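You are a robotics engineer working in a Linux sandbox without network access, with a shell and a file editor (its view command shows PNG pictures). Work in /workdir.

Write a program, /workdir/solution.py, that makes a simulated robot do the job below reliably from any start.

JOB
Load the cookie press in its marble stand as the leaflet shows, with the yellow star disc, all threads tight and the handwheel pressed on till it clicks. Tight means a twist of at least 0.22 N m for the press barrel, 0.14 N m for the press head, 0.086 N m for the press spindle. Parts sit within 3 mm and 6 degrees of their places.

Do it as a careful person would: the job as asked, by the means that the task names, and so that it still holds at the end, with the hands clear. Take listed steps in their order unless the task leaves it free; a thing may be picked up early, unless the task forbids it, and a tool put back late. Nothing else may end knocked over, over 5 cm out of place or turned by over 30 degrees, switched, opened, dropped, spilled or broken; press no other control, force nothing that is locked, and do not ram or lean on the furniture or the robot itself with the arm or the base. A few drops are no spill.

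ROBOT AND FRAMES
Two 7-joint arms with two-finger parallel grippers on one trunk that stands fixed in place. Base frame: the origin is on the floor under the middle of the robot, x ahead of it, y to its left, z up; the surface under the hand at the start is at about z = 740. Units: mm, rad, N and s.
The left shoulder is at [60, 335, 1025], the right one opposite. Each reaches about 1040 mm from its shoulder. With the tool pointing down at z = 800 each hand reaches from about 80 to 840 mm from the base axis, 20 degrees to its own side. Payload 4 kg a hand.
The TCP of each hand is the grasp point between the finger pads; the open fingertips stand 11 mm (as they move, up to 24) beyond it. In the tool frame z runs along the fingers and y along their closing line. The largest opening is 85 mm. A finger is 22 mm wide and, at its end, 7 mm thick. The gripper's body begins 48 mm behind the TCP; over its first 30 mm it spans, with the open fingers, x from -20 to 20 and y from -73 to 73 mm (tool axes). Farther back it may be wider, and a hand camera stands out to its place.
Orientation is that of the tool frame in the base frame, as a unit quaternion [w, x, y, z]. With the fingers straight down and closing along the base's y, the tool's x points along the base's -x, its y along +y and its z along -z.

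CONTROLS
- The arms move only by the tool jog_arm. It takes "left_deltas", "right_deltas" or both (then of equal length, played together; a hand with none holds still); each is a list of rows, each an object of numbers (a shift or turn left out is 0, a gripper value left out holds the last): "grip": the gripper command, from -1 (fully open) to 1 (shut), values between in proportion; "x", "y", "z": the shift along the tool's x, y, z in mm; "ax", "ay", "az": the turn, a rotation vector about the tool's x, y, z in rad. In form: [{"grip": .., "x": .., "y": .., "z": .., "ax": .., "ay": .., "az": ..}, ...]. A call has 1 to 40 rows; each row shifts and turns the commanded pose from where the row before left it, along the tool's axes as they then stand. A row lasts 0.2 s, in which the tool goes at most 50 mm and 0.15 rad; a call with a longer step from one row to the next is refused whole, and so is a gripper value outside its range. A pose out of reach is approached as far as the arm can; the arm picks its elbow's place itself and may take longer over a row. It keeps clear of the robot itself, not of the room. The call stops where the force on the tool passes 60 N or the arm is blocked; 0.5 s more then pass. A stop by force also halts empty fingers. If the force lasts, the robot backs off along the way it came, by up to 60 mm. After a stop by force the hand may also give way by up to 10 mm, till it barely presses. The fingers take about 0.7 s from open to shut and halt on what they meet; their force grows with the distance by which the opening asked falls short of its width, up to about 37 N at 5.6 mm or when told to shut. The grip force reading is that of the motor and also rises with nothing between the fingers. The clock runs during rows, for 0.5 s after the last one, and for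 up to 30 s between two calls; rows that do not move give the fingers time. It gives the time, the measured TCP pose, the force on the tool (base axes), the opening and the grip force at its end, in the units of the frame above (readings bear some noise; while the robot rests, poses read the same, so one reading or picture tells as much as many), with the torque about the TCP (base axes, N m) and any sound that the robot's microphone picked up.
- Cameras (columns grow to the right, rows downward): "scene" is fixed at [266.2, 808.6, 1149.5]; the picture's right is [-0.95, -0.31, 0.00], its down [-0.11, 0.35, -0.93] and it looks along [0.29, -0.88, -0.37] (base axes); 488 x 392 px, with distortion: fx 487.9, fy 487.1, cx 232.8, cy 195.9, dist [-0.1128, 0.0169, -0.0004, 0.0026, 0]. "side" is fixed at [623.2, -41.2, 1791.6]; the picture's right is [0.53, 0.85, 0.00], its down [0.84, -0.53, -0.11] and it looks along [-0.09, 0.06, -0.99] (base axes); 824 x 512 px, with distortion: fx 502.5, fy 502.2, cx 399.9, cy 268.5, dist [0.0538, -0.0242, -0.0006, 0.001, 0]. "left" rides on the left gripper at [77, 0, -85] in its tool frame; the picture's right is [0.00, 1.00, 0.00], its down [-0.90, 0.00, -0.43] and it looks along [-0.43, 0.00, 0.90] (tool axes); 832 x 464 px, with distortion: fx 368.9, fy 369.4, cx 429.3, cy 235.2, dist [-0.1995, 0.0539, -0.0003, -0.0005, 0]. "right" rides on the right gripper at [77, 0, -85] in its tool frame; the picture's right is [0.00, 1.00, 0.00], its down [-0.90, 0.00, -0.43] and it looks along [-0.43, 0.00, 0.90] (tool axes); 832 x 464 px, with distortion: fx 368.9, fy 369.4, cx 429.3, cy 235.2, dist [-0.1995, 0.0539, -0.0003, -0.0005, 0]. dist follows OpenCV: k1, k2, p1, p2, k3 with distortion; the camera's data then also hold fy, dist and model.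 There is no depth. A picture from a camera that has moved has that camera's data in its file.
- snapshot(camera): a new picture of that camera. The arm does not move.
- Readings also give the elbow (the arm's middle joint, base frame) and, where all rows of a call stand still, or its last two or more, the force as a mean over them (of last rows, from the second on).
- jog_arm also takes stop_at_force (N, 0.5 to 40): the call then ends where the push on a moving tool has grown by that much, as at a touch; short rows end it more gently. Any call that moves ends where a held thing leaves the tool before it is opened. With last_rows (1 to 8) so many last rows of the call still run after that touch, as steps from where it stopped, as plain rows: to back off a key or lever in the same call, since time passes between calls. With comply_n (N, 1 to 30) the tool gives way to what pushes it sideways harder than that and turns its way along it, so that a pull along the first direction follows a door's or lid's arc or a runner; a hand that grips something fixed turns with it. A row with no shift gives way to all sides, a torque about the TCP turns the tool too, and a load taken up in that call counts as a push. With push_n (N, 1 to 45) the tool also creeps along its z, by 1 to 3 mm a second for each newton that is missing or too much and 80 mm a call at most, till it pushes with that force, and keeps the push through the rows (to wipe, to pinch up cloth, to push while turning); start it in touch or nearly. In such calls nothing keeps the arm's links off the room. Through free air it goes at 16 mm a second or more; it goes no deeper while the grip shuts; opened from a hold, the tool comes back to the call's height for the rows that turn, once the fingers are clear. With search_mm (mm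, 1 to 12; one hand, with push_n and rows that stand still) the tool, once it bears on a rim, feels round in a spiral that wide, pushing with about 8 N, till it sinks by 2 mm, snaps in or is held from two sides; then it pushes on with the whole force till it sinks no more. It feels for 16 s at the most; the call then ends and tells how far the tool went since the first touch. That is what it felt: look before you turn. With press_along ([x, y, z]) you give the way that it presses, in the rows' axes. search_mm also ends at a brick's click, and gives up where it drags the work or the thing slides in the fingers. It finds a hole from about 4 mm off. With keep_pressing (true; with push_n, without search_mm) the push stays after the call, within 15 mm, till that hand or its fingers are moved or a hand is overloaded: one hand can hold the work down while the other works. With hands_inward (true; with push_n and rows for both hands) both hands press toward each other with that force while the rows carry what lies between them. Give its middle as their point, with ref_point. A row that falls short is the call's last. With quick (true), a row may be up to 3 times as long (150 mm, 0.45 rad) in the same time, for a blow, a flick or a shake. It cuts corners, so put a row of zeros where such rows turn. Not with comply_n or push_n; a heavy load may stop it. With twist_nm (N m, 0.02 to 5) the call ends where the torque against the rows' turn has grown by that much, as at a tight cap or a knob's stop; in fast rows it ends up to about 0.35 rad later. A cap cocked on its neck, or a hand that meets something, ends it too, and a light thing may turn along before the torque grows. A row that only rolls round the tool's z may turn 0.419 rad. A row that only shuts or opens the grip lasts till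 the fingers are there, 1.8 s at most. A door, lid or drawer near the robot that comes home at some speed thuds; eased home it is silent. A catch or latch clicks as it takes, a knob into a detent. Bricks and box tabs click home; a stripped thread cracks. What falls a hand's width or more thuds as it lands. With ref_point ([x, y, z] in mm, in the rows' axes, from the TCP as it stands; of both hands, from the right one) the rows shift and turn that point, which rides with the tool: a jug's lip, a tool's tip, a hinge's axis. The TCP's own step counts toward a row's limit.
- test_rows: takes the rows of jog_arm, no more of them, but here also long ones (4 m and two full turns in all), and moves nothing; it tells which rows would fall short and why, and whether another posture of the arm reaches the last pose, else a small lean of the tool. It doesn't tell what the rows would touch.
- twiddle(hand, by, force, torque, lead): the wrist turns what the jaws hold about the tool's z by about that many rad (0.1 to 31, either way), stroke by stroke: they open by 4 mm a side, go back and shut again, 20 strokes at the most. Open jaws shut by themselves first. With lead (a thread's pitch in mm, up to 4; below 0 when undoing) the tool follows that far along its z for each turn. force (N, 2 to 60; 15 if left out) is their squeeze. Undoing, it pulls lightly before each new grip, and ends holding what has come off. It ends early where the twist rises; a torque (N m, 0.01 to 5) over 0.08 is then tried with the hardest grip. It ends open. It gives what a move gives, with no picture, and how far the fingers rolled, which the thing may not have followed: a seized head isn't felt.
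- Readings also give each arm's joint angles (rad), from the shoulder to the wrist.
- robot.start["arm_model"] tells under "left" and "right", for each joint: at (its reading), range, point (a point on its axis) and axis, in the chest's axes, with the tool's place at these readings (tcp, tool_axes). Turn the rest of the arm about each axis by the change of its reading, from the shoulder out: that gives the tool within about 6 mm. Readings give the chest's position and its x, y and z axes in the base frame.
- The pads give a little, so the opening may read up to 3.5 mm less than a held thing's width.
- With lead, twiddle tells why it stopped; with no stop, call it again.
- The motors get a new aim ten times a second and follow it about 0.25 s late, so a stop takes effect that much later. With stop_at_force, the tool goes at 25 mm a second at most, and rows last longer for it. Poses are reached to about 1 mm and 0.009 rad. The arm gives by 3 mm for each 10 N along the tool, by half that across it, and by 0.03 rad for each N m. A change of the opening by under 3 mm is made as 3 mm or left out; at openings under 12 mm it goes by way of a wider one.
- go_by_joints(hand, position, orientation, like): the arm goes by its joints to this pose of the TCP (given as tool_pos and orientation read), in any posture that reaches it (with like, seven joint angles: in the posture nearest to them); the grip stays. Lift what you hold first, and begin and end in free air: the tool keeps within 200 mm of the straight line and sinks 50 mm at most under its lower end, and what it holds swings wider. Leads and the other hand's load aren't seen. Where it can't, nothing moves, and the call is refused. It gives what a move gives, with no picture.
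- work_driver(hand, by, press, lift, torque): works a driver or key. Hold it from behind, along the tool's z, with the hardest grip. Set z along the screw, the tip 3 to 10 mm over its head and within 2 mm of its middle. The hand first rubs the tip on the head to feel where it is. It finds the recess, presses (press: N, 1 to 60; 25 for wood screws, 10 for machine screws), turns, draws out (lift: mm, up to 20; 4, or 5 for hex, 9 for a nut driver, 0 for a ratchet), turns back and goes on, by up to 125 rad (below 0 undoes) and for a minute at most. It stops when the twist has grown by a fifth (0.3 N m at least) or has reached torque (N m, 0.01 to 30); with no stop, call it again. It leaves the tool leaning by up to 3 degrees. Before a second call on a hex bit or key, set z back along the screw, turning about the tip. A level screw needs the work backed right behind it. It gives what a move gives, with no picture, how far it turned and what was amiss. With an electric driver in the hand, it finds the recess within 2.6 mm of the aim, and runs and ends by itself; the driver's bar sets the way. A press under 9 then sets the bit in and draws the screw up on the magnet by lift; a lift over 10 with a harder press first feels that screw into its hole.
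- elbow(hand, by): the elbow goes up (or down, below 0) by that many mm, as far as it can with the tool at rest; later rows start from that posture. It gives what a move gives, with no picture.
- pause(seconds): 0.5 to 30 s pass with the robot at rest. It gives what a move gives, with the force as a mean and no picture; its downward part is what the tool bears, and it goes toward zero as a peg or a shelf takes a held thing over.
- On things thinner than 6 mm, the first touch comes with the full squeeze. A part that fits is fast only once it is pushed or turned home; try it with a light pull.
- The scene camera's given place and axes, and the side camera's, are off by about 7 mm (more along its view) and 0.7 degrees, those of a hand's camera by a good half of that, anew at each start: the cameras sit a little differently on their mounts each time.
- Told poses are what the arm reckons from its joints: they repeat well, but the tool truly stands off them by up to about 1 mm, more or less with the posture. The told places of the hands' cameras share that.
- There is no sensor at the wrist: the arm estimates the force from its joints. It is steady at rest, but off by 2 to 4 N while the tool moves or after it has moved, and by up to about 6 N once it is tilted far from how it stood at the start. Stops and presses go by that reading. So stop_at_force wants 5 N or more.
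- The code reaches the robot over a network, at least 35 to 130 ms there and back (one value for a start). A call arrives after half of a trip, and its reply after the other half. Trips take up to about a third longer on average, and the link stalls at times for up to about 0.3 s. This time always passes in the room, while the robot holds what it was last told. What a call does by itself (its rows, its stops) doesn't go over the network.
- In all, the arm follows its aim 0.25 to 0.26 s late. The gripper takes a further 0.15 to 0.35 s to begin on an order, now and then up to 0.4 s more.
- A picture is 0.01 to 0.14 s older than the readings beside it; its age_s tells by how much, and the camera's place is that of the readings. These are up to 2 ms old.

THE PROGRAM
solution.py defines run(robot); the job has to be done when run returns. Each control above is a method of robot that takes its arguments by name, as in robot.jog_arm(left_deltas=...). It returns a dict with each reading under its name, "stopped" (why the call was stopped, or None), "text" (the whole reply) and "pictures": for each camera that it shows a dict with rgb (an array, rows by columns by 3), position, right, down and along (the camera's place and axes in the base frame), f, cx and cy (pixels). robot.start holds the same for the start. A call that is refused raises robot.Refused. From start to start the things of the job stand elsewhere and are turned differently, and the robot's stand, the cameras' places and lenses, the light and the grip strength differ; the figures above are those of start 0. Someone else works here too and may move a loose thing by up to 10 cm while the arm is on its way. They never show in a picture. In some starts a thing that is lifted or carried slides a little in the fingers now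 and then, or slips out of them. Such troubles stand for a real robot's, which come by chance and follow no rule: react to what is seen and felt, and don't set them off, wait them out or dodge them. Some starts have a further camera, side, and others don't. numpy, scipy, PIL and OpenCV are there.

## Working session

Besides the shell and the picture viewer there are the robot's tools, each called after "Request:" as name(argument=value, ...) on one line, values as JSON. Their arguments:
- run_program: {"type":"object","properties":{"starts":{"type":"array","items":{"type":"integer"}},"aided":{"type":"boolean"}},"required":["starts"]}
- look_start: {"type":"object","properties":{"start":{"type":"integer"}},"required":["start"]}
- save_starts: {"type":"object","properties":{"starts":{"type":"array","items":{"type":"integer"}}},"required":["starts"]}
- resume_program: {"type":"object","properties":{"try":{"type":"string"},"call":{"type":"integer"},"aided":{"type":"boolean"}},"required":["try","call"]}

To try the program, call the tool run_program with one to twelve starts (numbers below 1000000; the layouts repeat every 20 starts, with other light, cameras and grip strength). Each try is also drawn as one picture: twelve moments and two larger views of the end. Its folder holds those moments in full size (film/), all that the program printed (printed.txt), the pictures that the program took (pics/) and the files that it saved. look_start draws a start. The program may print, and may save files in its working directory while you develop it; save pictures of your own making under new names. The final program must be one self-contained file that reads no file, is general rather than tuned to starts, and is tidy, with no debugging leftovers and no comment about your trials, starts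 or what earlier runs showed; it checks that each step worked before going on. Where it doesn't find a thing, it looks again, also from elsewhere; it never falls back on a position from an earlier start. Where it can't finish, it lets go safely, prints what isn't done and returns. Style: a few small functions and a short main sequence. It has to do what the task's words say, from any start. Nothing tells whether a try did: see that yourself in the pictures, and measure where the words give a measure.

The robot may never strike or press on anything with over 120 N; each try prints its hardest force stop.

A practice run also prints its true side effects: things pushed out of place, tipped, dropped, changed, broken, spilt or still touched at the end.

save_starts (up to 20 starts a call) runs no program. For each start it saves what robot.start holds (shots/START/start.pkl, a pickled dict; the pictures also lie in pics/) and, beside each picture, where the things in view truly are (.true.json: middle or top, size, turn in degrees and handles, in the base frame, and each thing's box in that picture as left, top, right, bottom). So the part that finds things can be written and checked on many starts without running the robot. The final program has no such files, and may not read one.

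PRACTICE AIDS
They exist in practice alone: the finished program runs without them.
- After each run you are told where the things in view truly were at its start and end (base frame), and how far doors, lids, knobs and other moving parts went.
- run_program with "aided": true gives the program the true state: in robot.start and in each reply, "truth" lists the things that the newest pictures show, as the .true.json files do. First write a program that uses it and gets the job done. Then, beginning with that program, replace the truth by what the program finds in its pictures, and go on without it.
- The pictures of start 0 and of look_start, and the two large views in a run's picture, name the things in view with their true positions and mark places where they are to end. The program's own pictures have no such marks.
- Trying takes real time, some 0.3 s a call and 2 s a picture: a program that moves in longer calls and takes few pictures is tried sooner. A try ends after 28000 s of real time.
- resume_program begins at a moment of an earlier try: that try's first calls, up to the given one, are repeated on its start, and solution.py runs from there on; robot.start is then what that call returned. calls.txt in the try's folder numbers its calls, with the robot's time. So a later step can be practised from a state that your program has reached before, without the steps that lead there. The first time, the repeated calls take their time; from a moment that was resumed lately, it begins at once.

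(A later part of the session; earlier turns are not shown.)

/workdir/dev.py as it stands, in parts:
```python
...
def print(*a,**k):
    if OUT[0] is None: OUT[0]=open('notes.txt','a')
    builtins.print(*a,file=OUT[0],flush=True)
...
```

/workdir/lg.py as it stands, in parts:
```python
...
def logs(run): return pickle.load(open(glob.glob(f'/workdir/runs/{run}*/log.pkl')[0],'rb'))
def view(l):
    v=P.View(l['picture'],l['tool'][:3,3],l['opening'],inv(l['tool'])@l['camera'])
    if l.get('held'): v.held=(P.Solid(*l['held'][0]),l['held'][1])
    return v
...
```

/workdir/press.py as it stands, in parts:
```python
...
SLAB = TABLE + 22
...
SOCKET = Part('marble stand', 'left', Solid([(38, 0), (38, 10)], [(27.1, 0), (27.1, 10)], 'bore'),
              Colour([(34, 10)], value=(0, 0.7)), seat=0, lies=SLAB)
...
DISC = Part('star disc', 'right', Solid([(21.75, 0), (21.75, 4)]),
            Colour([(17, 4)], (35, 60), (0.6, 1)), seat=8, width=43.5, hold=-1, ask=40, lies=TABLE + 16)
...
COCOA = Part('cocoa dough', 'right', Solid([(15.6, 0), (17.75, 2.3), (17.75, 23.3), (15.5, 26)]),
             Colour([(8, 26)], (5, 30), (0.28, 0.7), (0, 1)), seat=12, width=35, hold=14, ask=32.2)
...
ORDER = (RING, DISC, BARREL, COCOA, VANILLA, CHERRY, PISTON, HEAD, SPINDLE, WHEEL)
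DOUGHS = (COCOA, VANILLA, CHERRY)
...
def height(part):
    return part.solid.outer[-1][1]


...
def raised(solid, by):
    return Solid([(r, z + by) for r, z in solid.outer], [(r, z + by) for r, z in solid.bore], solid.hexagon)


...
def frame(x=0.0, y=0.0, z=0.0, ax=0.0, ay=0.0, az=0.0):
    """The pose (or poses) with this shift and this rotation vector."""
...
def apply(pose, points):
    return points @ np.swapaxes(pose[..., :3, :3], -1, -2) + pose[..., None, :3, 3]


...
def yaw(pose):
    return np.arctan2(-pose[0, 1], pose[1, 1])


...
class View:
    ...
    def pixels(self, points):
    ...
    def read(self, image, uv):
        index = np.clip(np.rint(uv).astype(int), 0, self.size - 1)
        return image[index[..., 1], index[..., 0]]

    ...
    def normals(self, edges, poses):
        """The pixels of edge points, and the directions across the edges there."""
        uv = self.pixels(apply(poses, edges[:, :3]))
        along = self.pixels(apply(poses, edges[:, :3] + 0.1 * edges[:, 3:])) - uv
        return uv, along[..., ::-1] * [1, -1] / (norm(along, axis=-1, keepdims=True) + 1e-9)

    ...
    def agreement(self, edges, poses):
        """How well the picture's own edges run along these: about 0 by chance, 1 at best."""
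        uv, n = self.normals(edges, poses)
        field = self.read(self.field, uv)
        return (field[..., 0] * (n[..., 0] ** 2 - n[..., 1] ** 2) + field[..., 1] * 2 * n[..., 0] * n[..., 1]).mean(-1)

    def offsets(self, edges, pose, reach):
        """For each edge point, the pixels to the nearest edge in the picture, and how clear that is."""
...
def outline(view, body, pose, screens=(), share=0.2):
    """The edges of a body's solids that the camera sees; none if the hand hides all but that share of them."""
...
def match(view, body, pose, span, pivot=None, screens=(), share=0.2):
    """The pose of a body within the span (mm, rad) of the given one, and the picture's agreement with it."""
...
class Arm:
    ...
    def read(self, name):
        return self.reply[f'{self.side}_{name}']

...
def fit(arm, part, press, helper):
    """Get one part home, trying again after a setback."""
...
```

```bash
cd /workdir; for s in 0 1 2 3; do echo == $s; grep -h -E "proof|inspect|set on|search|press \[|scan" runs/021_start$s/notes.txt | grep -v measure | cut -c1-130; done
```

```text
== 0
  17.3 [15] scan nose ring 0 (521.3 188.4 742.7 yaw 13.3) 0.74
  46.9 [36] set on nose ring [-0.08 -0.02 0.09 | -0.12 -0.00 -0.40] [0.3, -0.3, 0.4] True
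  51.6 [41] inspect nose ring [0.04 0.07 -0.44 | 0.02 0.34 -0.53] True 0.60
  58.8 [45] scan star disc 0 (506.8 -283.4 753.9 yaw 0.0) 0.94
  86.3 [67] set on star disc [0.53 -0.07 0.02 | -0.31 -0.16 -0.26] [-0.2, -0.2, 1.1] False
  90.5 [72] inspect star disc True 0
  96.7 [76] scan barrel 0 (630.2 241.4 744.5 yaw -0.0) 0.16
 100.1 [79] scan barrel 1 (667.7 222.2 743.0 yaw 0.0) 0.65
 126.7 [100] set on barrel [0.09 -0.36 -0.00 | -0.00 -0.12 0.06] [0.3, -0.3, 0.6] True
 185.9 [121] proof barrel True True -2.98 0.04 0.04 43.80 35.40 [0.4, -0.1, -0.1]
 192.4 [126] proof barrel True True -2.52 0.01 0.11 44.10 35.40 [1.2, -1.1, 0.2]
 197.6 [131] inspect barrel [0.18 -0.69 -1.25 | -0.04 0.11 0.00] False 0.64
 204.5 [135] scan cocoa dough 0 (630.8 -264.3 741.9 yaw 0.0) 0.76
 240.4 [161] set on cocoa dough [-0.71 0.02 0.54 | -0.07 0.25 -0.37] [-1.4, -1.2, 1.1] False
 244.8 [166] inspect cocoa dough [-0.01 0.28 94.18 | -0.00 0.00 0.00] True 0.43
 250.5 [170] scan vanilla dough 0 (642.4 -343.0 742.5 yaw 0.0) 0.68
 281.1 [192] set on vanilla dough [-0.32 -0.36 -0.99 | -0.18 -0.14 -0.27] [-0.7, -0.4, -0.2] False
 285.3 [197] inspect vanilla dough [-0.01 0.96 67.74 | -0.00 0.00 0.00] False 0.41
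 289.6 [201] scan cherry dough 0 (617.8 -185.4 743.3 yaw -0.0) 0.77
 320.0 [223] set on cherry dough [-0.21 -0.36 -1.08 | -0.17 0.25 -0.54] [-0.6, -0.9, -0.1] False
 324.5 [228] inspect cherry dough [-0.01 0.83 42.10 | -0.00 0.00 0.00] False 0.39
 330.0 [232] scan piston 0 (595.0 204.7 741.4 yaw 0.0) 0.65
 358.8 [253] set on piston [-0.28 0.27 0.11 | -0.14 -0.00 0.00] [-0.1, -0.5, -0.1] False
 362.9 [258] inspect piston [-0.71 0.66 -0.31 | 0.37 0.30 0.00] False 0.75
 367.8 [262] scan head 0 (557.6 273.7 744.1 yaw -0.0) 0.73
 397.2 [283] set on head [-0.24 -0.35 -0.00 | 0.11 -0.24 0.10] [-1.4, 0.3, 0.7] True
 456.1 [304] proof head True True -4.47 -0.06 -0.03 52.80 33.80 [0.2, -0.4, 0.0]
 463.5 [309] proof head True True -5.50 0.02 -0.11 52.80 33.00 [0.6, 0.2, 0.2]
 468.3 [314] inspect head [-0.12 -0.47 -0.83 | 0.12 0.14 0.00] True 0.66
 473.2 [318] scan spindle 0 (636.7 353.7 743.4 yaw 0.0) 0.48
 477.7 [321] scan spindle 1 (636.9 353.9 743.6 yaw -0.0) 0.61
 506.8 [342] set on spindle [0.11 0.18 -0.10 | -0.00 -0.14 0.07] [0.6, -0.7, -0.4] True
 588.1 [367] proof spindle True True -2.75 0.02 0.10 23.10 36.80 [0.5, 0.0, -0.6]
 597.2 [372] proof spindle True False -10.90 -0.03 0.01 23.10 36.80 [-0.5, -0.2, -0.1]
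 602.9 [377] proof spindle True True -1.95 0.02 -0.05 24.10 36.50 [-0.4, -0.1, 1.6]
 607.9 [382] proof spindle True True -1.03 -0.15 -0.08 24.10 37.00 [-0.3, -0.2, 0.1]
 612.9 [387] inspect spindle [-0.38 0.07 0.32 | -0.05 -0.02 -0.00] True 0.48
 617.0 [391] scan handwheel 0 (483.5 328.0 745.2 yaw -0.0) 0.93
 646.7 [412] set on handwheel [-0.45 0.28 0.39 | -0.11 -0.02 0.13] [-0.8, -1.4, 1.0] True
 654.3 [418] press [ 572.2  -15.2 1004. ] [-2.4, 0.8, 14.4] 
 656.5 [419] press [ 572.3  -15.2 1003.1] [-3.5, 1.6, 25.2]  snap
 663.1 [425] inspect handwheel [-0.28 0.19 -0.36 | -0.19 0.24 0.00] True 0.70
== 1
  16.2 [15] scan nose ring 0 (626.9 121.1 742.8 yaw 5.5) 0.77
  45.3 [36] set on nose ring [0.11 -0.31 0.11 | 0.34 0.17 0.32] [0.5, 0.9, -0.5] True
  50.0 [41] inspect nose ring [-0.02 -0.91 -0.35 | -0.02 0.01 0.16] True 0.69
  56.7 [45] scan star disc 0 (568.8 -312.9 754.2 yaw 0.0) 0.95
  83.9 [67] set on star disc [-0.19 0.39 0.38 | 0.01 -0.08 -0.17] [-1.6, -2.0, 1.7] False
  88.1 [72] inspect star disc True 0
  95.2 [76] scan barrel 0 (561.1 550.0 741.3 yaw 0.0) 0.21
  98.3 [79] scan barrel 1 (776.1 135.4 743.4 yaw 0.0) 0.73
 125.2 [100] set on barrel [0.11 -0.07 -0.10 | -0.00 0.01 -0.36] [0.6, 0.7, -0.7] True
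 232.0 [161] proof barrel True True -2.61 0.11 0.12 44.40 40.70 [0.1, -0.3, -1.7]
 237.8 [166] proof barrel True True -1.45 0.15 0.20 44.40 41.40 [0.8, 0.7, -0.1]
 243.3 [171] inspect barrel [0.66 -0.24 -0.88 | -0.09 -0.21 0.00] True 0.75
 250.0 [175] scan cocoa dough 0 (693.3 -309.5 743.6 yaw -0.0) 0.82
 280.9 [197] set on cocoa dough [1.43 -0.24 0.66 | -0.01 -3.14 -0.13] [-1.0, 0.2, 1.9] False
 285.6 [202] inspect cocoa dough [0.00 1.02 92.30 | 0.00 -0.00 -0.00] True 0.36
 289.9 [206] scan vanilla dough 0 (678.4 -381.0 744.0 yaw -0.0) 0.00
 293.3 [209] scan vanilla dough 1 (695.6 -389.0 742.9 yaw 0.0) 0.79
 325.8 [231] set on vanilla dough [0.80 0.50 0.66 | -0.10 -3.13 -0.13] [-2.0, -1.1, 1.1] False
 330.5 [236] inspect vanilla dough [-0.00 -1.01 68.45 | -0.00 0.00 -0.00] False 0.37
 335.7 [240] scan cherry dough 0 (690.7 -229.7 744.3 yaw -0.0) 0.83
 368.0 [262] set on cherry dough [0.77 0.38 0.57 | -0.03 -2.92 0.07] [-1.7, -1.5, 1.0] False
 372.1 [267] inspect cherry dough [-0.00 -0.07 49.41 | 0.00 0.00 0.00] True 0.47
 378.4 [271] scan piston 0 (703.0 127.3 741.5 yaw 0.0) 0.75
 408.2 [292] set on piston [0.88 -0.16 -0.21 | 0.40 -0.26 0.30] [1.1, 0.4, -1.4] False
 412.3 [297] inspect piston [-2.03 0.25 1.05 | -0.15 0.43 -0.00] False 0.75
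 417.6 [301] scan head 0 (673.9 201.3 743.8 yaw 0.0) 0.77
 447.9 [322] set on head [-0.42 -0.00 0.10 | 0.04 -0.15 0.12] [1.5, 1.3, 0.0] True
 548.0 [383] proof head True True -0.23 0.02 -0.09 54.50 40.80 [-0.4, 1.5, -1.5]
 554.0 [388] proof head True True -0.39 -0.05 -0.01 54.00 41.30 [1.7, 0.6, -0.9]
 559.0 [393] inspect head [0.12 -0.18 -0.45 | 0.09 0.12 0.00] True 0.74
 564.4 [397] scan spindle 0 (762.5 270.0 743.9 yaw 0.0) 0.56
 592.6 [418] set on spindle [0.26 -0.08 0.11 | -0.04 -0.11 0.11] [0.3, 0.8, 3.0] False
 758.8 [523] proof spindle True False -8.79 0.07 0.20 23.60 41.80 [0.8, 0.1, -1.1]
 768.5 [528] proof spindle True False -17.85 0.10 0.05 24.00 41.90 [0.9, -0.7, -1.0]
 774.2 [533] proof spindle True True -0.36 0.04 -0.10 23.20 41.50 [1.0, 0.0, -1.2]
 779.7 [538] proof spindle True True -0.22 -0.03 -0.03 23.20 42.20 [1.4, -0.2, -2.5]
 784.7 [543] inspect spindle [0.24 0.01 0.23 | 0.04 -0.17 -0.00] True 0.57
 789.3 [547] scan handwheel 0 (606.9 265.2 744.3 yaw 0.0) 0.92
 819.7 [568] set on handwheel [0.12 -0.24 -0.20 | 0.10 -0.04 -0.10] [0.7, 0.8, 1.7] False
 828.0 [574] press [ 708.6  -52.8 1001.2] [-2.3, 2.1, 16.2] 
 830.3 [575] press [ 709.   -52.6 1000.2] [-3.1, 1.7, 24.1]  snap
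 837.1 [581] inspect handwheel [-0.25 0.24 -0.45 | -0.00 0.02 -0.00] True 0.87
== 2
  14.0 [15] scan nose ring 0 (515.4 188.1 743.4 yaw 20.8) 0.79
  40.8 [36] set on nose ring [0.04 -0.55 0.30 | 0.14 -0.28 0.02] [-2.3, -0.8, 2.7] True
  46.1 [41] inspect nose ring [-0.34 -0.89 -0.12 | 0.03 0.13 0.00] True 0.70
  52.4 [45] scan star disc 0 (540.1 -284.9 754.2 yaw 0.0) 0.95
  78.0 [67] set on star disc [0.16 -0.47 -0.46 | 0.07 -0.15 -0.17] [-0.9, -0.4, 2.3] False
  81.7 [72] inspect star disc True 0
  87.5 [76] scan barrel 0 (655.3 241.9 743.9 yaw 0.0) 0.63
 113.3 [97] set on barrel [-0.43 0.21 -0.19 | -0.46 0.02 -0.01] [0.1, -1.1, 1.6] True
 169.9 [118] proof barrel True True -0.46 -0.01 -0.07 44.00 50.20 [-1.1, 0.1, 0.6]
 175.2 [123] proof barrel True True 0.00 -0.02 0.05 44.00 49.10 [-0.7, 0.0, 2.4]
 180.1 [128] inspect barrel [-0.11 -0.02 -0.73 | -0.12 -0.09 0.00] True 0.70
 186.1 [132] scan cocoa dough 0 (664.7 -284.0 743.8 yaw 0.0) 0.80
 213.8 [154] set on cocoa dough [0.57 0.35 -0.32 | 0.00 -0.22 -0.03] [-0.2, 2.3, 0.1] False
 217.7 [159] inspect cocoa dough [-0.01 0.85 94.69 | -0.00 0.00 0.00] True 0.44
 221.9 [163] scan vanilla dough 0 (666.4 -364.9 741.4 yaw 0.0) 0.77
 250.1 [185] set on vanilla dough [0.56 0.27 0.06 | -0.07 -0.36 0.12] [-0.1, 0.7, 0.2] False
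 254.0 [190] inspect vanilla dough [-0.01 -0.98 68.28 | -0.00 0.00 -0.00] False 0.42
 258.6 [194] scan cherry dough 0 (663.3 -204.6 745.4 yaw -0.0) 0.75
 288.3 [216] set on cherry dough [0.01 -0.02 -1.14 | -0.14 -0.48 0.11] [0.0, 0.7, 1.4] False
 292.4 [221] inspect cherry dough [-0.01 1.02 42.41 | -0.00 0.00 0.00] False 0.41
 298.2 [225] scan piston 0 (585.8 214.5 742.0 yaw 0.0) 0.62
 327.4 [246] set on piston [0.38 -0.25 0.71 | -0.21 -0.02 -0.13] [-1.0, 0.1, 0.8] False
 332.0 [251] inspect piston [0.06 0.26 0.07 | 0.18 0.14 0.00] True 0.80
 336.1 [255] scan head 0 (539.6 277.7 744.7 yaw -0.0) 0.75
 363.4 [276] set on head [-0.41 0.06 0.30 | -0.11 0.00 -0.26] [0.4, 1.4, 1.9] True
 420.8 [297] proof head True True -0.46 0.05 0.13 52.80 50.00 [-0.3, 0.4, 2.5]
 426.4 [302] proof head True True -0.92 -0.03 0.27 52.80 48.70 [0.0, 0.0, 2.3]
 431.2 [307] inspect head [-0.36 -0.13 -0.13 | 0.13 0.20 0.00] True 0.71
 435.1 [311] scan spindle 0 (606.9 367.5 744.2 yaw -0.0) 0.55
 438.8 [314] scan spindle 1 (607.4 367.6 744.6 yaw -0.0) 0.62
 465.0 [335] set on spindle [0.12 -0.35 0.30 | -0.28 0.04 0.22] [-0.6, -1.4, 2.7] True
 543.3 [360] proof spindle True True -1.03 -0.05 0.11 23.20 50.60 [-1.5, 0.1, 1.9]
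 550.5 [365] proof spindle True False -11.01 -0.09 0.12 23.20 51.20 [-0.5, -0.5, 1.6]
 555.6 [370] proof spindle True True -1.49 0.06 0.07 23.70 50.70 [-0.9, -1.2, 3.3]
 560.6 [375] proof spindle True True -0.57 -0.04 -0.18 23.70 50.80 [-0.4, 0.9, 2.4]
 565.3 [380] inspect spindle [-0.27 -0.22 -0.28 | -0.09 0.29 0.00] True 0.50
 569.9 [384] scan handwheel 0 (459.4 321.1 747.2 yaw -0.0) 0.88
 600.3 [405] set on handwheel [-0.67 -0.10 0.59 | 0.13 0.01 0.21] [-0.2, -0.8, 2.6] True
 607.7 [411] press [ 607.1  -20.1 1004.1] [-0.9, -0.3, 15.6] 
 609.8 [412] press [ 607.2  -20.1 1003.9] [-1.3, 0.5, 24.5] 
 612.0 [413] press [ 607.3  -20.1 1003. ] [-0.8, 1.8, 34.9]  snap
 618.4 [419] inspect handwheel [-0.61 0.03 0.55 | -0.11 0.21 -0.00] True 0.70
== 3
  15.3 [15] scan nose ring 0 (458.2 253.3 743.7 yaw -12.6) 0.76
  42.9 [36] set on nose ring [-0.06 -0.19 0.20 | -0.28 -0.39 0.13] [0.0, -0.1, 0.7] True
  47.0 [41] inspect nose ring [0.04 -0.03 -0.39 | 0.02 0.11 0.23] True 0.68
  53.0 [45] scan star disc 0 (452.8 -254.7 755.7 yaw 0.0) 0.91
  79.6 [67] set on star disc [0.77 0.46 0.49 | -0.27 -0.26 -0.31] [-0.6, 0.2, 0.7] False
  83.5 [72] inspect star disc True 0
  89.8 [76] scan barrel 0 (605.0 220.8 743.2 yaw 0.0) 0.62
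 115.1 [97] set on barrel [0.28 -0.13 -0.21 | 0.12 0.09 -0.17] [0.3, 0.7, 0.0] True
 173.5 [118] proof barrel True True -6.42 0.04 -0.08 43.70 41.10 [-0.5, -0.1, 0.7]
 179.5 [123] proof barrel True True -2.75 -0.18 -0.04 44.00 42.40 [0.3, 0.3, 1.3]
 184.2 [128] inspect barrel [0.17 -0.18 -0.92 | -0.05 -0.06 0.00] False 0.73
 190.0 [132] scan cocoa dough 0 (577.1 -238.6 743.7 yaw 0.0) 0.69
 219.4 [154] set on cocoa dough [0.24 0.56 -0.41 | -0.38 -0.76 -0.54] [-3.0, 0.5, 0.8] False
 223.3 [159] inspect cocoa dough [-0.01 -0.08 92.10 | -0.00 0.00 -0.00] True 0.44
 228.1 [163] scan vanilla dough 0 (586.7 -318.3 742.5 yaw 0.0) 0.69
 239.8 [172] scan vanilla dough 1 (595.5 -227.1 743.5 yaw 0.0) 0.71
 266.5 [194] set on vanilla dough [-0.11 0.22 -0.56 | -0.34 -0.41 -0.48] [-1.5, -0.6, 0.5] False
 270.4 [199] inspect vanilla dough [-0.00 -0.80 69.93 | -0.00 0.00 -0.00] False 0.35
 275.2 [203] scan cherry dough 0 (566.4 -160.1 746.3 yaw -0.0) 0.68
 304.4 [225] set on cherry dough [0.16 -0.32 -0.43 | -0.18 -0.55 -0.28] [-1.0, 0.0, 1.5] False
 308.3 [230] inspect cherry dough [-0.00 -0.60 40.70 | -0.00 0.00 -0.00] False 0.37
 314.4 [234] scan piston 0 (531.8 237.1 741.4 yaw 0.0) 0.75
 342.5 [255] set on piston [0.82 0.33 0.59 | 0.03 0.02 0.02] [0.0, 0.9, 1.2] False
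 346.4 [260] inspect piston [0.11 1.04 -0.53 | -0.08 0.36 0.00] True 0.78
 350.2 [264] scan head 0 (527.7 314.6 744.6 yaw -0.0) 0.77
 377.3 [285] set on head [-0.07 0.16 0.10 | 0.11 -0.01 0.32] [-0.5, 0.0, 1.5] True
 433.8 [306] proof head True True -0.35 -0.04 -0.11 53.60 42.40 [0.4, 0.0, 1.4]
 441.1 [311] proof head True True -7.45 -0.03 -0.15 52.90 38.80 [1.6, 0.9, 1.0]
 445.6 [316] inspect head [-0.09 -0.03 -0.59 | -0.11 0.17 0.00] True 0.68
 449.5 [320] scan spindle 0 (633.5 352.7 743.9 yaw -0.0) 0.47
 453.2 [323] scan spindle 1 (633.7 353.5 743.7 yaw -0.0) 0.58
 479.0 [344] set on spindle [-0.05 0.20 0.10 | 0.01 -0.01 -0.08] [0.4, -0.5, 2.1] True
 557.7 [369] proof spindle True True -3.56 -0.02 -0.03 23.30 43.70 [0.7, -0.8, 0.9]
 563.8 [374] proof spindle True True -3.79 -0.04 0.01 23.30 43.80 [0.4, -0.2, 0.5]
 568.5 [379] inspect spindle [0.30 -0.38 0.12 | -0.03 -0.14 0.00] True 0.50
 572.9 [383] scan handwheel 0 (484.6 395.1 745.2 yaw -0.0) 0.90
 602.5 [404] set on handwheel [-0.16 0.01 0.29 | 0.06 -0.06 0.33] [0.9, 0.2, 1.6] True
 609.9 [410] press [ 598.7   43.1 1003.1] [-0.3, 1.5, 14.6] 
 612.0 [411] press [ 598.6   43.  1002.1] [-2.0, 2.5, 26.0]  snap
 618.5 [417] inspect handwheel [-0.56 0.18 0.32 | 0.19 0.19 -0.00] True 0.74
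```

```bash
cd /workdir; grep -n -A22 "gripped cocoa" runs/021_start1/notes.txt | cut -c1-200 | head -16; sed -n 186,198p runs/021_start1/calls.txt | cut -c1-200
cat > t_abs.py <<'EOF'
import sys,numpy as np,lg,press as P
from press import *
parts={p.name:p for p in ORDER}
def test(v,place,part,before,body=None):
    seat=frame(z=part.seat)@place; middle=frame(z=6)@seat
    scr=[raised(p.solid,p.seat+SLAB-middle[2,3]) for p in before]
    pose,s=match(v,body or [part.solid],middle,(2.5,2.5,10,.02,.02,.06*bool(part.solid.hexagon)),frame(z=height(part))@middle,scr)
    return '%s %.2f dz%5.1f'%(part.name[:6],s,(pose-seat)[2,3])
for run in sys.argv[1:]:
    place=None; row=[]; seen=set()
    for l in lg.logs(run):
        if l['tag'].startswith('measure'): place=frame(*l['pose'][:2,3],SLAB,az=yaw(l['pose'])); lastm=l
        if l['tag'].startswith('inspect') and place is not None and l['tag'] not in seen:
            seen.add(l['tag']); p=parts[l['tag'][8:]]; i=ORDER.index(p); v=lg.view(l)
            if i+1<len(ORDER) and ORDER[i+1] not in DOUGHS+(DISC,): row.append('ABS '+test(v,place,ORDER[i+1],[SOCKET,*ORDER[:i+1]]))
    print(run,' | '.join(row))
    print('   present',[(l['tag'][8:14],round(float(l['score']),2)) for l in lg.logs(run) if l['tag'].startswith('inspect') and 'dough' not in l['tag'] and 'disc' not in l['tag']][:7])
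EOF
python3 t_abs.py 021_start0 021_start1 021_start2 021_start3 021_start4 021_start9 018_start13
```

```text
83: 265.8 [186] gripped cocoa dough 33.20 1.20 [0.05 -0.44 -0.54 | 0.17 0.12 -0.02]
84- 266.8 [187] lifted 33.20 0.90
85- 269.0 [188] risen 33.20 1.50
86- 273.1 [192] held cocoa dough [3.79 0.01 -1.98 | 0.00 -10.19 0.00] [0.37, 0.52] 0.52
87-         TRUE [714.0, -54.0] [921.0, 947.0] yaw -68.0 tilt 0 stand ([714.0, -53.0], -78.0) est [717.8 -54.  918. ]
88- 273.1 [192] measure press barrel [0.26 0.23 -0.77 | 0.03 -0.11 0.00] 0.71
89-      [193] jog_arm: right hand out of reach, approached as far as the arm can: row 3 (row 3: joint 4 at its end (1 is at the shoulder); short by 7.0 m
90- 275.9 [195] held cocoa dough [0.03 -0.11 -0.00 | 0.00 0.00 0.00] [0.47, 0.47] 0.47
91-         TRUE [712.0, -54.0] [902.0, 933.0] yaw -68.0 tilt 7 stand ([714.0, -53.0], -78.0) est [714.6 -54.1 901.8]
92- 275.9 [195] measure press barrel [0.27 0.12 -0.51 | 0.03 -0.17 0.00] 0.77
93- 280.9 [197] set on cocoa dough [1.43 -0.24 0.66 | -0.01 -3.14 -0.13] [-1.0, 0.2, 1.9] False
94-      [198] jog_arm: heard: thud
95- 285.6 [202] inspect cocoa dough [0.00 1.02 92.30 | 0.00 -0.00 -0.00] True 0.36
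96-         TRUE [714.0, -53.0] [774.0, 800.0] yaw -62.0 tilt 0 stand ([714.0, -53.0], -78.0) est [714.2 -53.  866.3]
97- 289.9 [206] scan vanilla dough 0 (678.4 -381.0 744.0 yaw -0.0) 0.00
98-         TRUE [696.0, -389.0] [744.0, 770.0] yaw -88.0 tilt 0 stand ([714.0, -53.0], -78.0) est None
186 265.8 s jog_arm
187 266.8 s jog_arm
188 269.0 s jog_arm
189 271.2 s jog_arm
190 272.0 s jog_arm
191 273.1 s pause
192 273.3 s snapshot
193 274.7 s jog_arm
194 275.9 s pause
195 276.0 s snapshot
196 277.9 s jog_arm
197 280.9 s jog_arm
198 282.1 s jog_arm
021_start0 ABS barrel 0.40 dz  9.1 | ABS piston 0.33 dz 20.0 | ABS head 0.06 dz  3.5 | ABS spindl 0.04 dz 14.0 | ABS handwh 0.09 dz -0.6
   present [('nose r', 0.6), ('barrel', 0.64), ('piston', 0.75), ('head', 0.66), ('spindl', 0.48), ('handwh', 0.7)]
021_start1 ABS barrel 0.23 dz  3.2 | ABS piston 0.14 dz 18.8 | ABS head 0.10 dz -5.2 | ABS spindl 0.10 dz -0.4 | ABS handwh 0.17 dz 13.4
   present [('nose r', 0.69), ('barrel', 0.75), ('piston', 0.75), ('head', 0.74), ('spindl', 0.57), ('handwh', 0.87)]
021_start2 ABS barrel 0.33 dz  7.2 | ABS piston 0.36 dz 20.5 | ABS head 0.08 dz  5.8 | ABS spindl 0.11 dz 10.9 | ABS handwh 0.04 dz  4.3
   present [('nose r', 0.7), ('barrel', 0.7), ('piston', 0.8), ('head', 0.71), ('spindl', 0.5), ('handwh', 0.7)]
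021_start3 ABS barrel 0.31 dz  5.3 | ABS piston 0.34 dz 21.0 | ABS head 0.08 dz  1.8 | ABS spindl 0.08 dz 16.8 | ABS handwh 0.07 dz  1.9
   present [('nose r', 0.68), ('barrel', 0.73), ('piston', 0.78), ('head', 0.68), ('spindl', 0.5), ('handwh', 0.74)]
021_start4 ABS barrel 0.34 dz 11.9 | ABS piston 0.36 dz 20.5 | ABS head 0.05 dz -3.3 | ABS spindl 0.03 dz -2.5 | ABS handwh 0.03 dz 15.1
   present [('nose r', 0.73), ('barrel', 0.74), ('barrel', 0.74), ('piston', 0.78), ('head', 0.74), ('spindl', 0.56), ('handwh', 0.74)]
021_start9 ABS barrel 0.35 dz  2.9 | ABS piston 0.33 dz 21.1 | ABS head 0.08 dz  4.3 | ABS spindl 0.09 dz  9.7 | ABS handwh 0.03 dz  0.6
   present [('nose r', 0.62), ('nose r', 0.63), ('barrel', 0.65), ('piston', 0.73), ('head', 0.62), ('spindl', 0.38), ('spindl', 0.43)]
018_start13 ABS barrel 0.32 dz  7.0 | ABS piston 0.33 dz 22.0 | ABS head 0.09 dz -2.2 | ABS spindl 0.07 dz 16.4 | ABS handwh 0.14 dz 14.4
   present [('nose r', 0.63), ('barrel', 0.66), ('piston', 0.77), ('head', 0.68), ('spindl', 0.61), ('handwh', 0.66)]
```

```bash
cd /workdir; cat > t_squash.py <<'EOF'
import sys,re,glob,numpy as np,lg,press as P
from press import *
from scipy.optimize import least_squares
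for run in ['021_start0','021_start1','021_start2','021_start3','021_start4','021_start9','018_start13','016_start7']:
    notes=open(glob.glob(f'runs/{run}*/notes.txt')[0]).read().split('\n'); first=True
    for l in lg.logs(run):
        if l['tag'].startswith('around'): first=True
        if not(l['tag'].startswith('held') and 'dough' in l['tag'] and first and l['score']>.3): continue
        first=False; v=lg.view(l); v.held=None
        ln=[x for x in notes if f"[{l['n']}] held" in x][0]
        b=np.array([float(x) for x in re.findall(r'-?\d+\.\d+',ln.split('held')[1])][:6]); b[3:]=np.radians(b[3:])
        ex=l['pose']@inv(frame(*b)); S=COCOA.solid
        def pose(x): return ex@frame(x[0],x[1],13)@np.diag([x[2],x[3],x[4],1])@frame(z=-13)
        x=np.array([0,0,1.02,v.opening/35,1.02]); E=outline(v,[S],pose(x))
        for reach in(4,3,2,1.5,1.5):
            uv,n=v.normals(E,pose(x)); off,cl=v.offsets(E,pose(x),reach); T=uv+n*off[:,None]
            x=least_squares(lambda x:np.r_[((v.pixels(apply(pose(x),E[:,:3]))-T)*n).sum(1)*np.sqrt(cl),(x[2:]-1)*10],x,loss='soft_l1',f_scale=.4).x
        print(run,l['tag'][5:11],'open',v.opening,x.round(3),'score %.2f -> %.2f'%(v.agreement(E,ex),v.agreement(E,pose(x))))
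EOF
python3 t_squash.py
cat > t_prof3.py <<'EOF'
import lg,press as P,t_prof2,sys
runs=['021_start0','021_start1','021_start2','021_start3','021_start4','018_start13','016_start7']
L=[l for r in runs for l in lg.logs(r)]+[l for l in lg.logs('021_start9') if l['n']<426]
for p in P.ORDER:
    if p in (P.VANILLA,P.CHERRY): continue
    it=[]
    for l in L:
        kind=l['tag'].split()[0]
        if not l['tag'].endswith(p.name) or l['pose'] is None or l['score']<.35: continue
        if kind in('hover','around') and p is not P.SPINDLE: it.append(dict(l,z=p.lies))
        if kind=='inspect' and p not in P.DOUGHS+(P.DISC,):
            l=dict(l,z=P.SLAB+p.seat); l['screens']=[tuple(P.raised(q.solid,q.seat-p.seat)) for q in (P.SOCKET,*P.ORDER[:P.ORDER.index(p)])]; it.append(l)
    print(p.name,p.solid.outer,p.solid.bore); t_prof2.fit(p.solid,it,fixz=(0,P.height(p)),show=12 if p is P.SPINDLE else None)
EOF
python3 t_prof3.py
```

```text
021_start0 cocoa  open 31.1 [ 0.43 -0.04  0.98  0.88  0.99] score 0.18 -> 0.64
021_start0 vanill open 32.9 [-0.23 -0.08  0.98  0.91  1.01] score 0.25 -> 0.70
021_start0 cherry open 32.5 [-0.54  0.06  0.98  0.9   1.  ] score 0.25 -> 0.72
021_start1 cocoa  open 33.2 [-0.19 -0.12  0.98  0.94  0.99] score 0.31 -> 0.61
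021_start1 vanill open 33.2 [0.15 0.02 1.08 0.96 0.98] score 0.20 -> 0.42
021_start1 cherry open 32.8 [-0.04  0.2   0.98  0.91  0.99] score 0.31 -> 0.68
021_start2 cocoa  open 32.8 [-0.08 -0.01  0.99  0.93  0.99] score 0.33 -> 0.67
021_start2 vanill open 32.0 [-0.01 -0.02  0.99  0.9   1.  ] score 0.25 -> 0.67
021_start2 cherry open 33.3 [0.1  0.06 0.99 0.93 0.99] score 0.34 -> 0.67
021_start3 cocoa  open 32.9 [-0.03 -0.07  0.99  0.93  1.  ] score 0.33 -> 0.54
021_start3 vanill open 33.3 [-0.19 -0.02  0.99  0.94  1.01] score 0.35 -> 0.56
021_start3 cherry open 32.9 [ 0.33 -0.01  0.99  0.92  1.01] score 0.28 -> 0.57
021_start4 cocoa  open 32.8 [ 0.04 -0.01  1.    0.93  0.99] score 0.41 -> 0.68
021_start4 vanill open 33.2 [-0.23 -0.04  0.99  0.93  1.02] score 0.43 -> 0.69
021_start4 cherry open 32.8 [-0.15  0.01  0.99  0.93  1.01] score 0.45 -> 0.71
021_start9 cocoa  open 32.3 [ 0.05 -0.06  1.    0.92  1.  ] score 0.29 -> 0.51
021_start9 vanill open 33.3 [-0.   -0.11  1.    0.93  1.01] score 0.29 -> 0.59
021_start9 cherry open 33.3 [ 0.06 -0.06  1.    0.94  0.99] score 0.35 -> 0.57
018_start13 cocoa  open 33.2 [0.22 0.02 1.   0.94 1.  ] score 0.33 -> 0.53
018_start13 vanill open 32.8 [-0.12 -0.04  1.    0.93  1.01] score 0.36 -> 0.60
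018_start13 cherry open 33.2 [0.07 0.11 1.   0.95 1.01] score 0.41 -> 0.59
016_start7 cocoa  open 32.4 [-0.03  0.06  0.99  0.93  1.  ] score 0.34 -> 0.60
016_start7 vanill open 32.8 [-0.13  0.03  0.99  0.93  1.  ] score 0.34 -> 0.64
016_start7 cherry open 33.1 [-0.04  0.06  1.    0.94  1.01] score 0.40 -> 0.66
nose ring [(26.5, 0), (26.5, 24)] [(15, 0), (15, 8), (22.6, 8), (22.6, 24)]
25 views [[26.46, 0.0], [26.47, 24.0]] [[14.93, -0.0], [14.85, 8.06], [22.72, 7.85], [22.42, 24.0]]
star disc [(21.75, 0), (21.75, 4)] ()
16 views [[21.65, 0.0], [21.74, 4.0]] []
barrel [(22.1, 0), (22.1, 115)] [(19.1, 0), (19.1, 113.5), (20.2, 115)]
25 views [[21.99, -0.0], [21.96, 115.0]] [[19.1, -0.0], [18.94, 113.58], [20.07, 115.05]]
cocoa dough [(15.6, 0), (17.75, 2.3), (17.75, 23.3), (15.5, 26)] ()
16 views [[15.61, -0.0], [17.68, 2.31], [17.72, 23.25], [15.49, 26.0]] []
piston [(18.4, 0), (18.4, 17.5), (8, 17.5), (8, 36)] ()
34 views [[18.41, 0.23], [18.5, 16.63], [8.1, 17.8], [8.09, 35.37]] []
head [(26.6, 0), (26.6, 12.7), (25, 14.4), (11, 14.4), (11, 26)] [(5, 0), (5, 22), (6.7, 26)]
24 views [[26.48, 0.0], [26.44, 12.73], [24.96, 14.51], [10.88, 14.28], [10.97, 25.92]] [[5.0, -0.0], [5.15, 22.03], [6.66, 26.0]]
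spindle [(3.9, 0), (5, 2), (5, 69.8), (12, 69.8), (12, 82.8), (5, 82.8), (5, 92.5), (3.5, 94)] ()
8 views [[3.9, 0.0], [4.88, 2.0], [4.93, 69.8], [12.27, 70.36], [12.03, 82.74], [4.8, 82.49], [5.07, 91.78], [3.38, 94.0]] []
handwheel [(10, 0), (10, 14.8), (22.8, 14.8), (22.8, 25.7), (0, 29)] ()
20 views [[11.97, 0.0], [10.0, 14.8], [22.85, 13.84], [22.93, 24.87], [0.0, 29.0]] []
```

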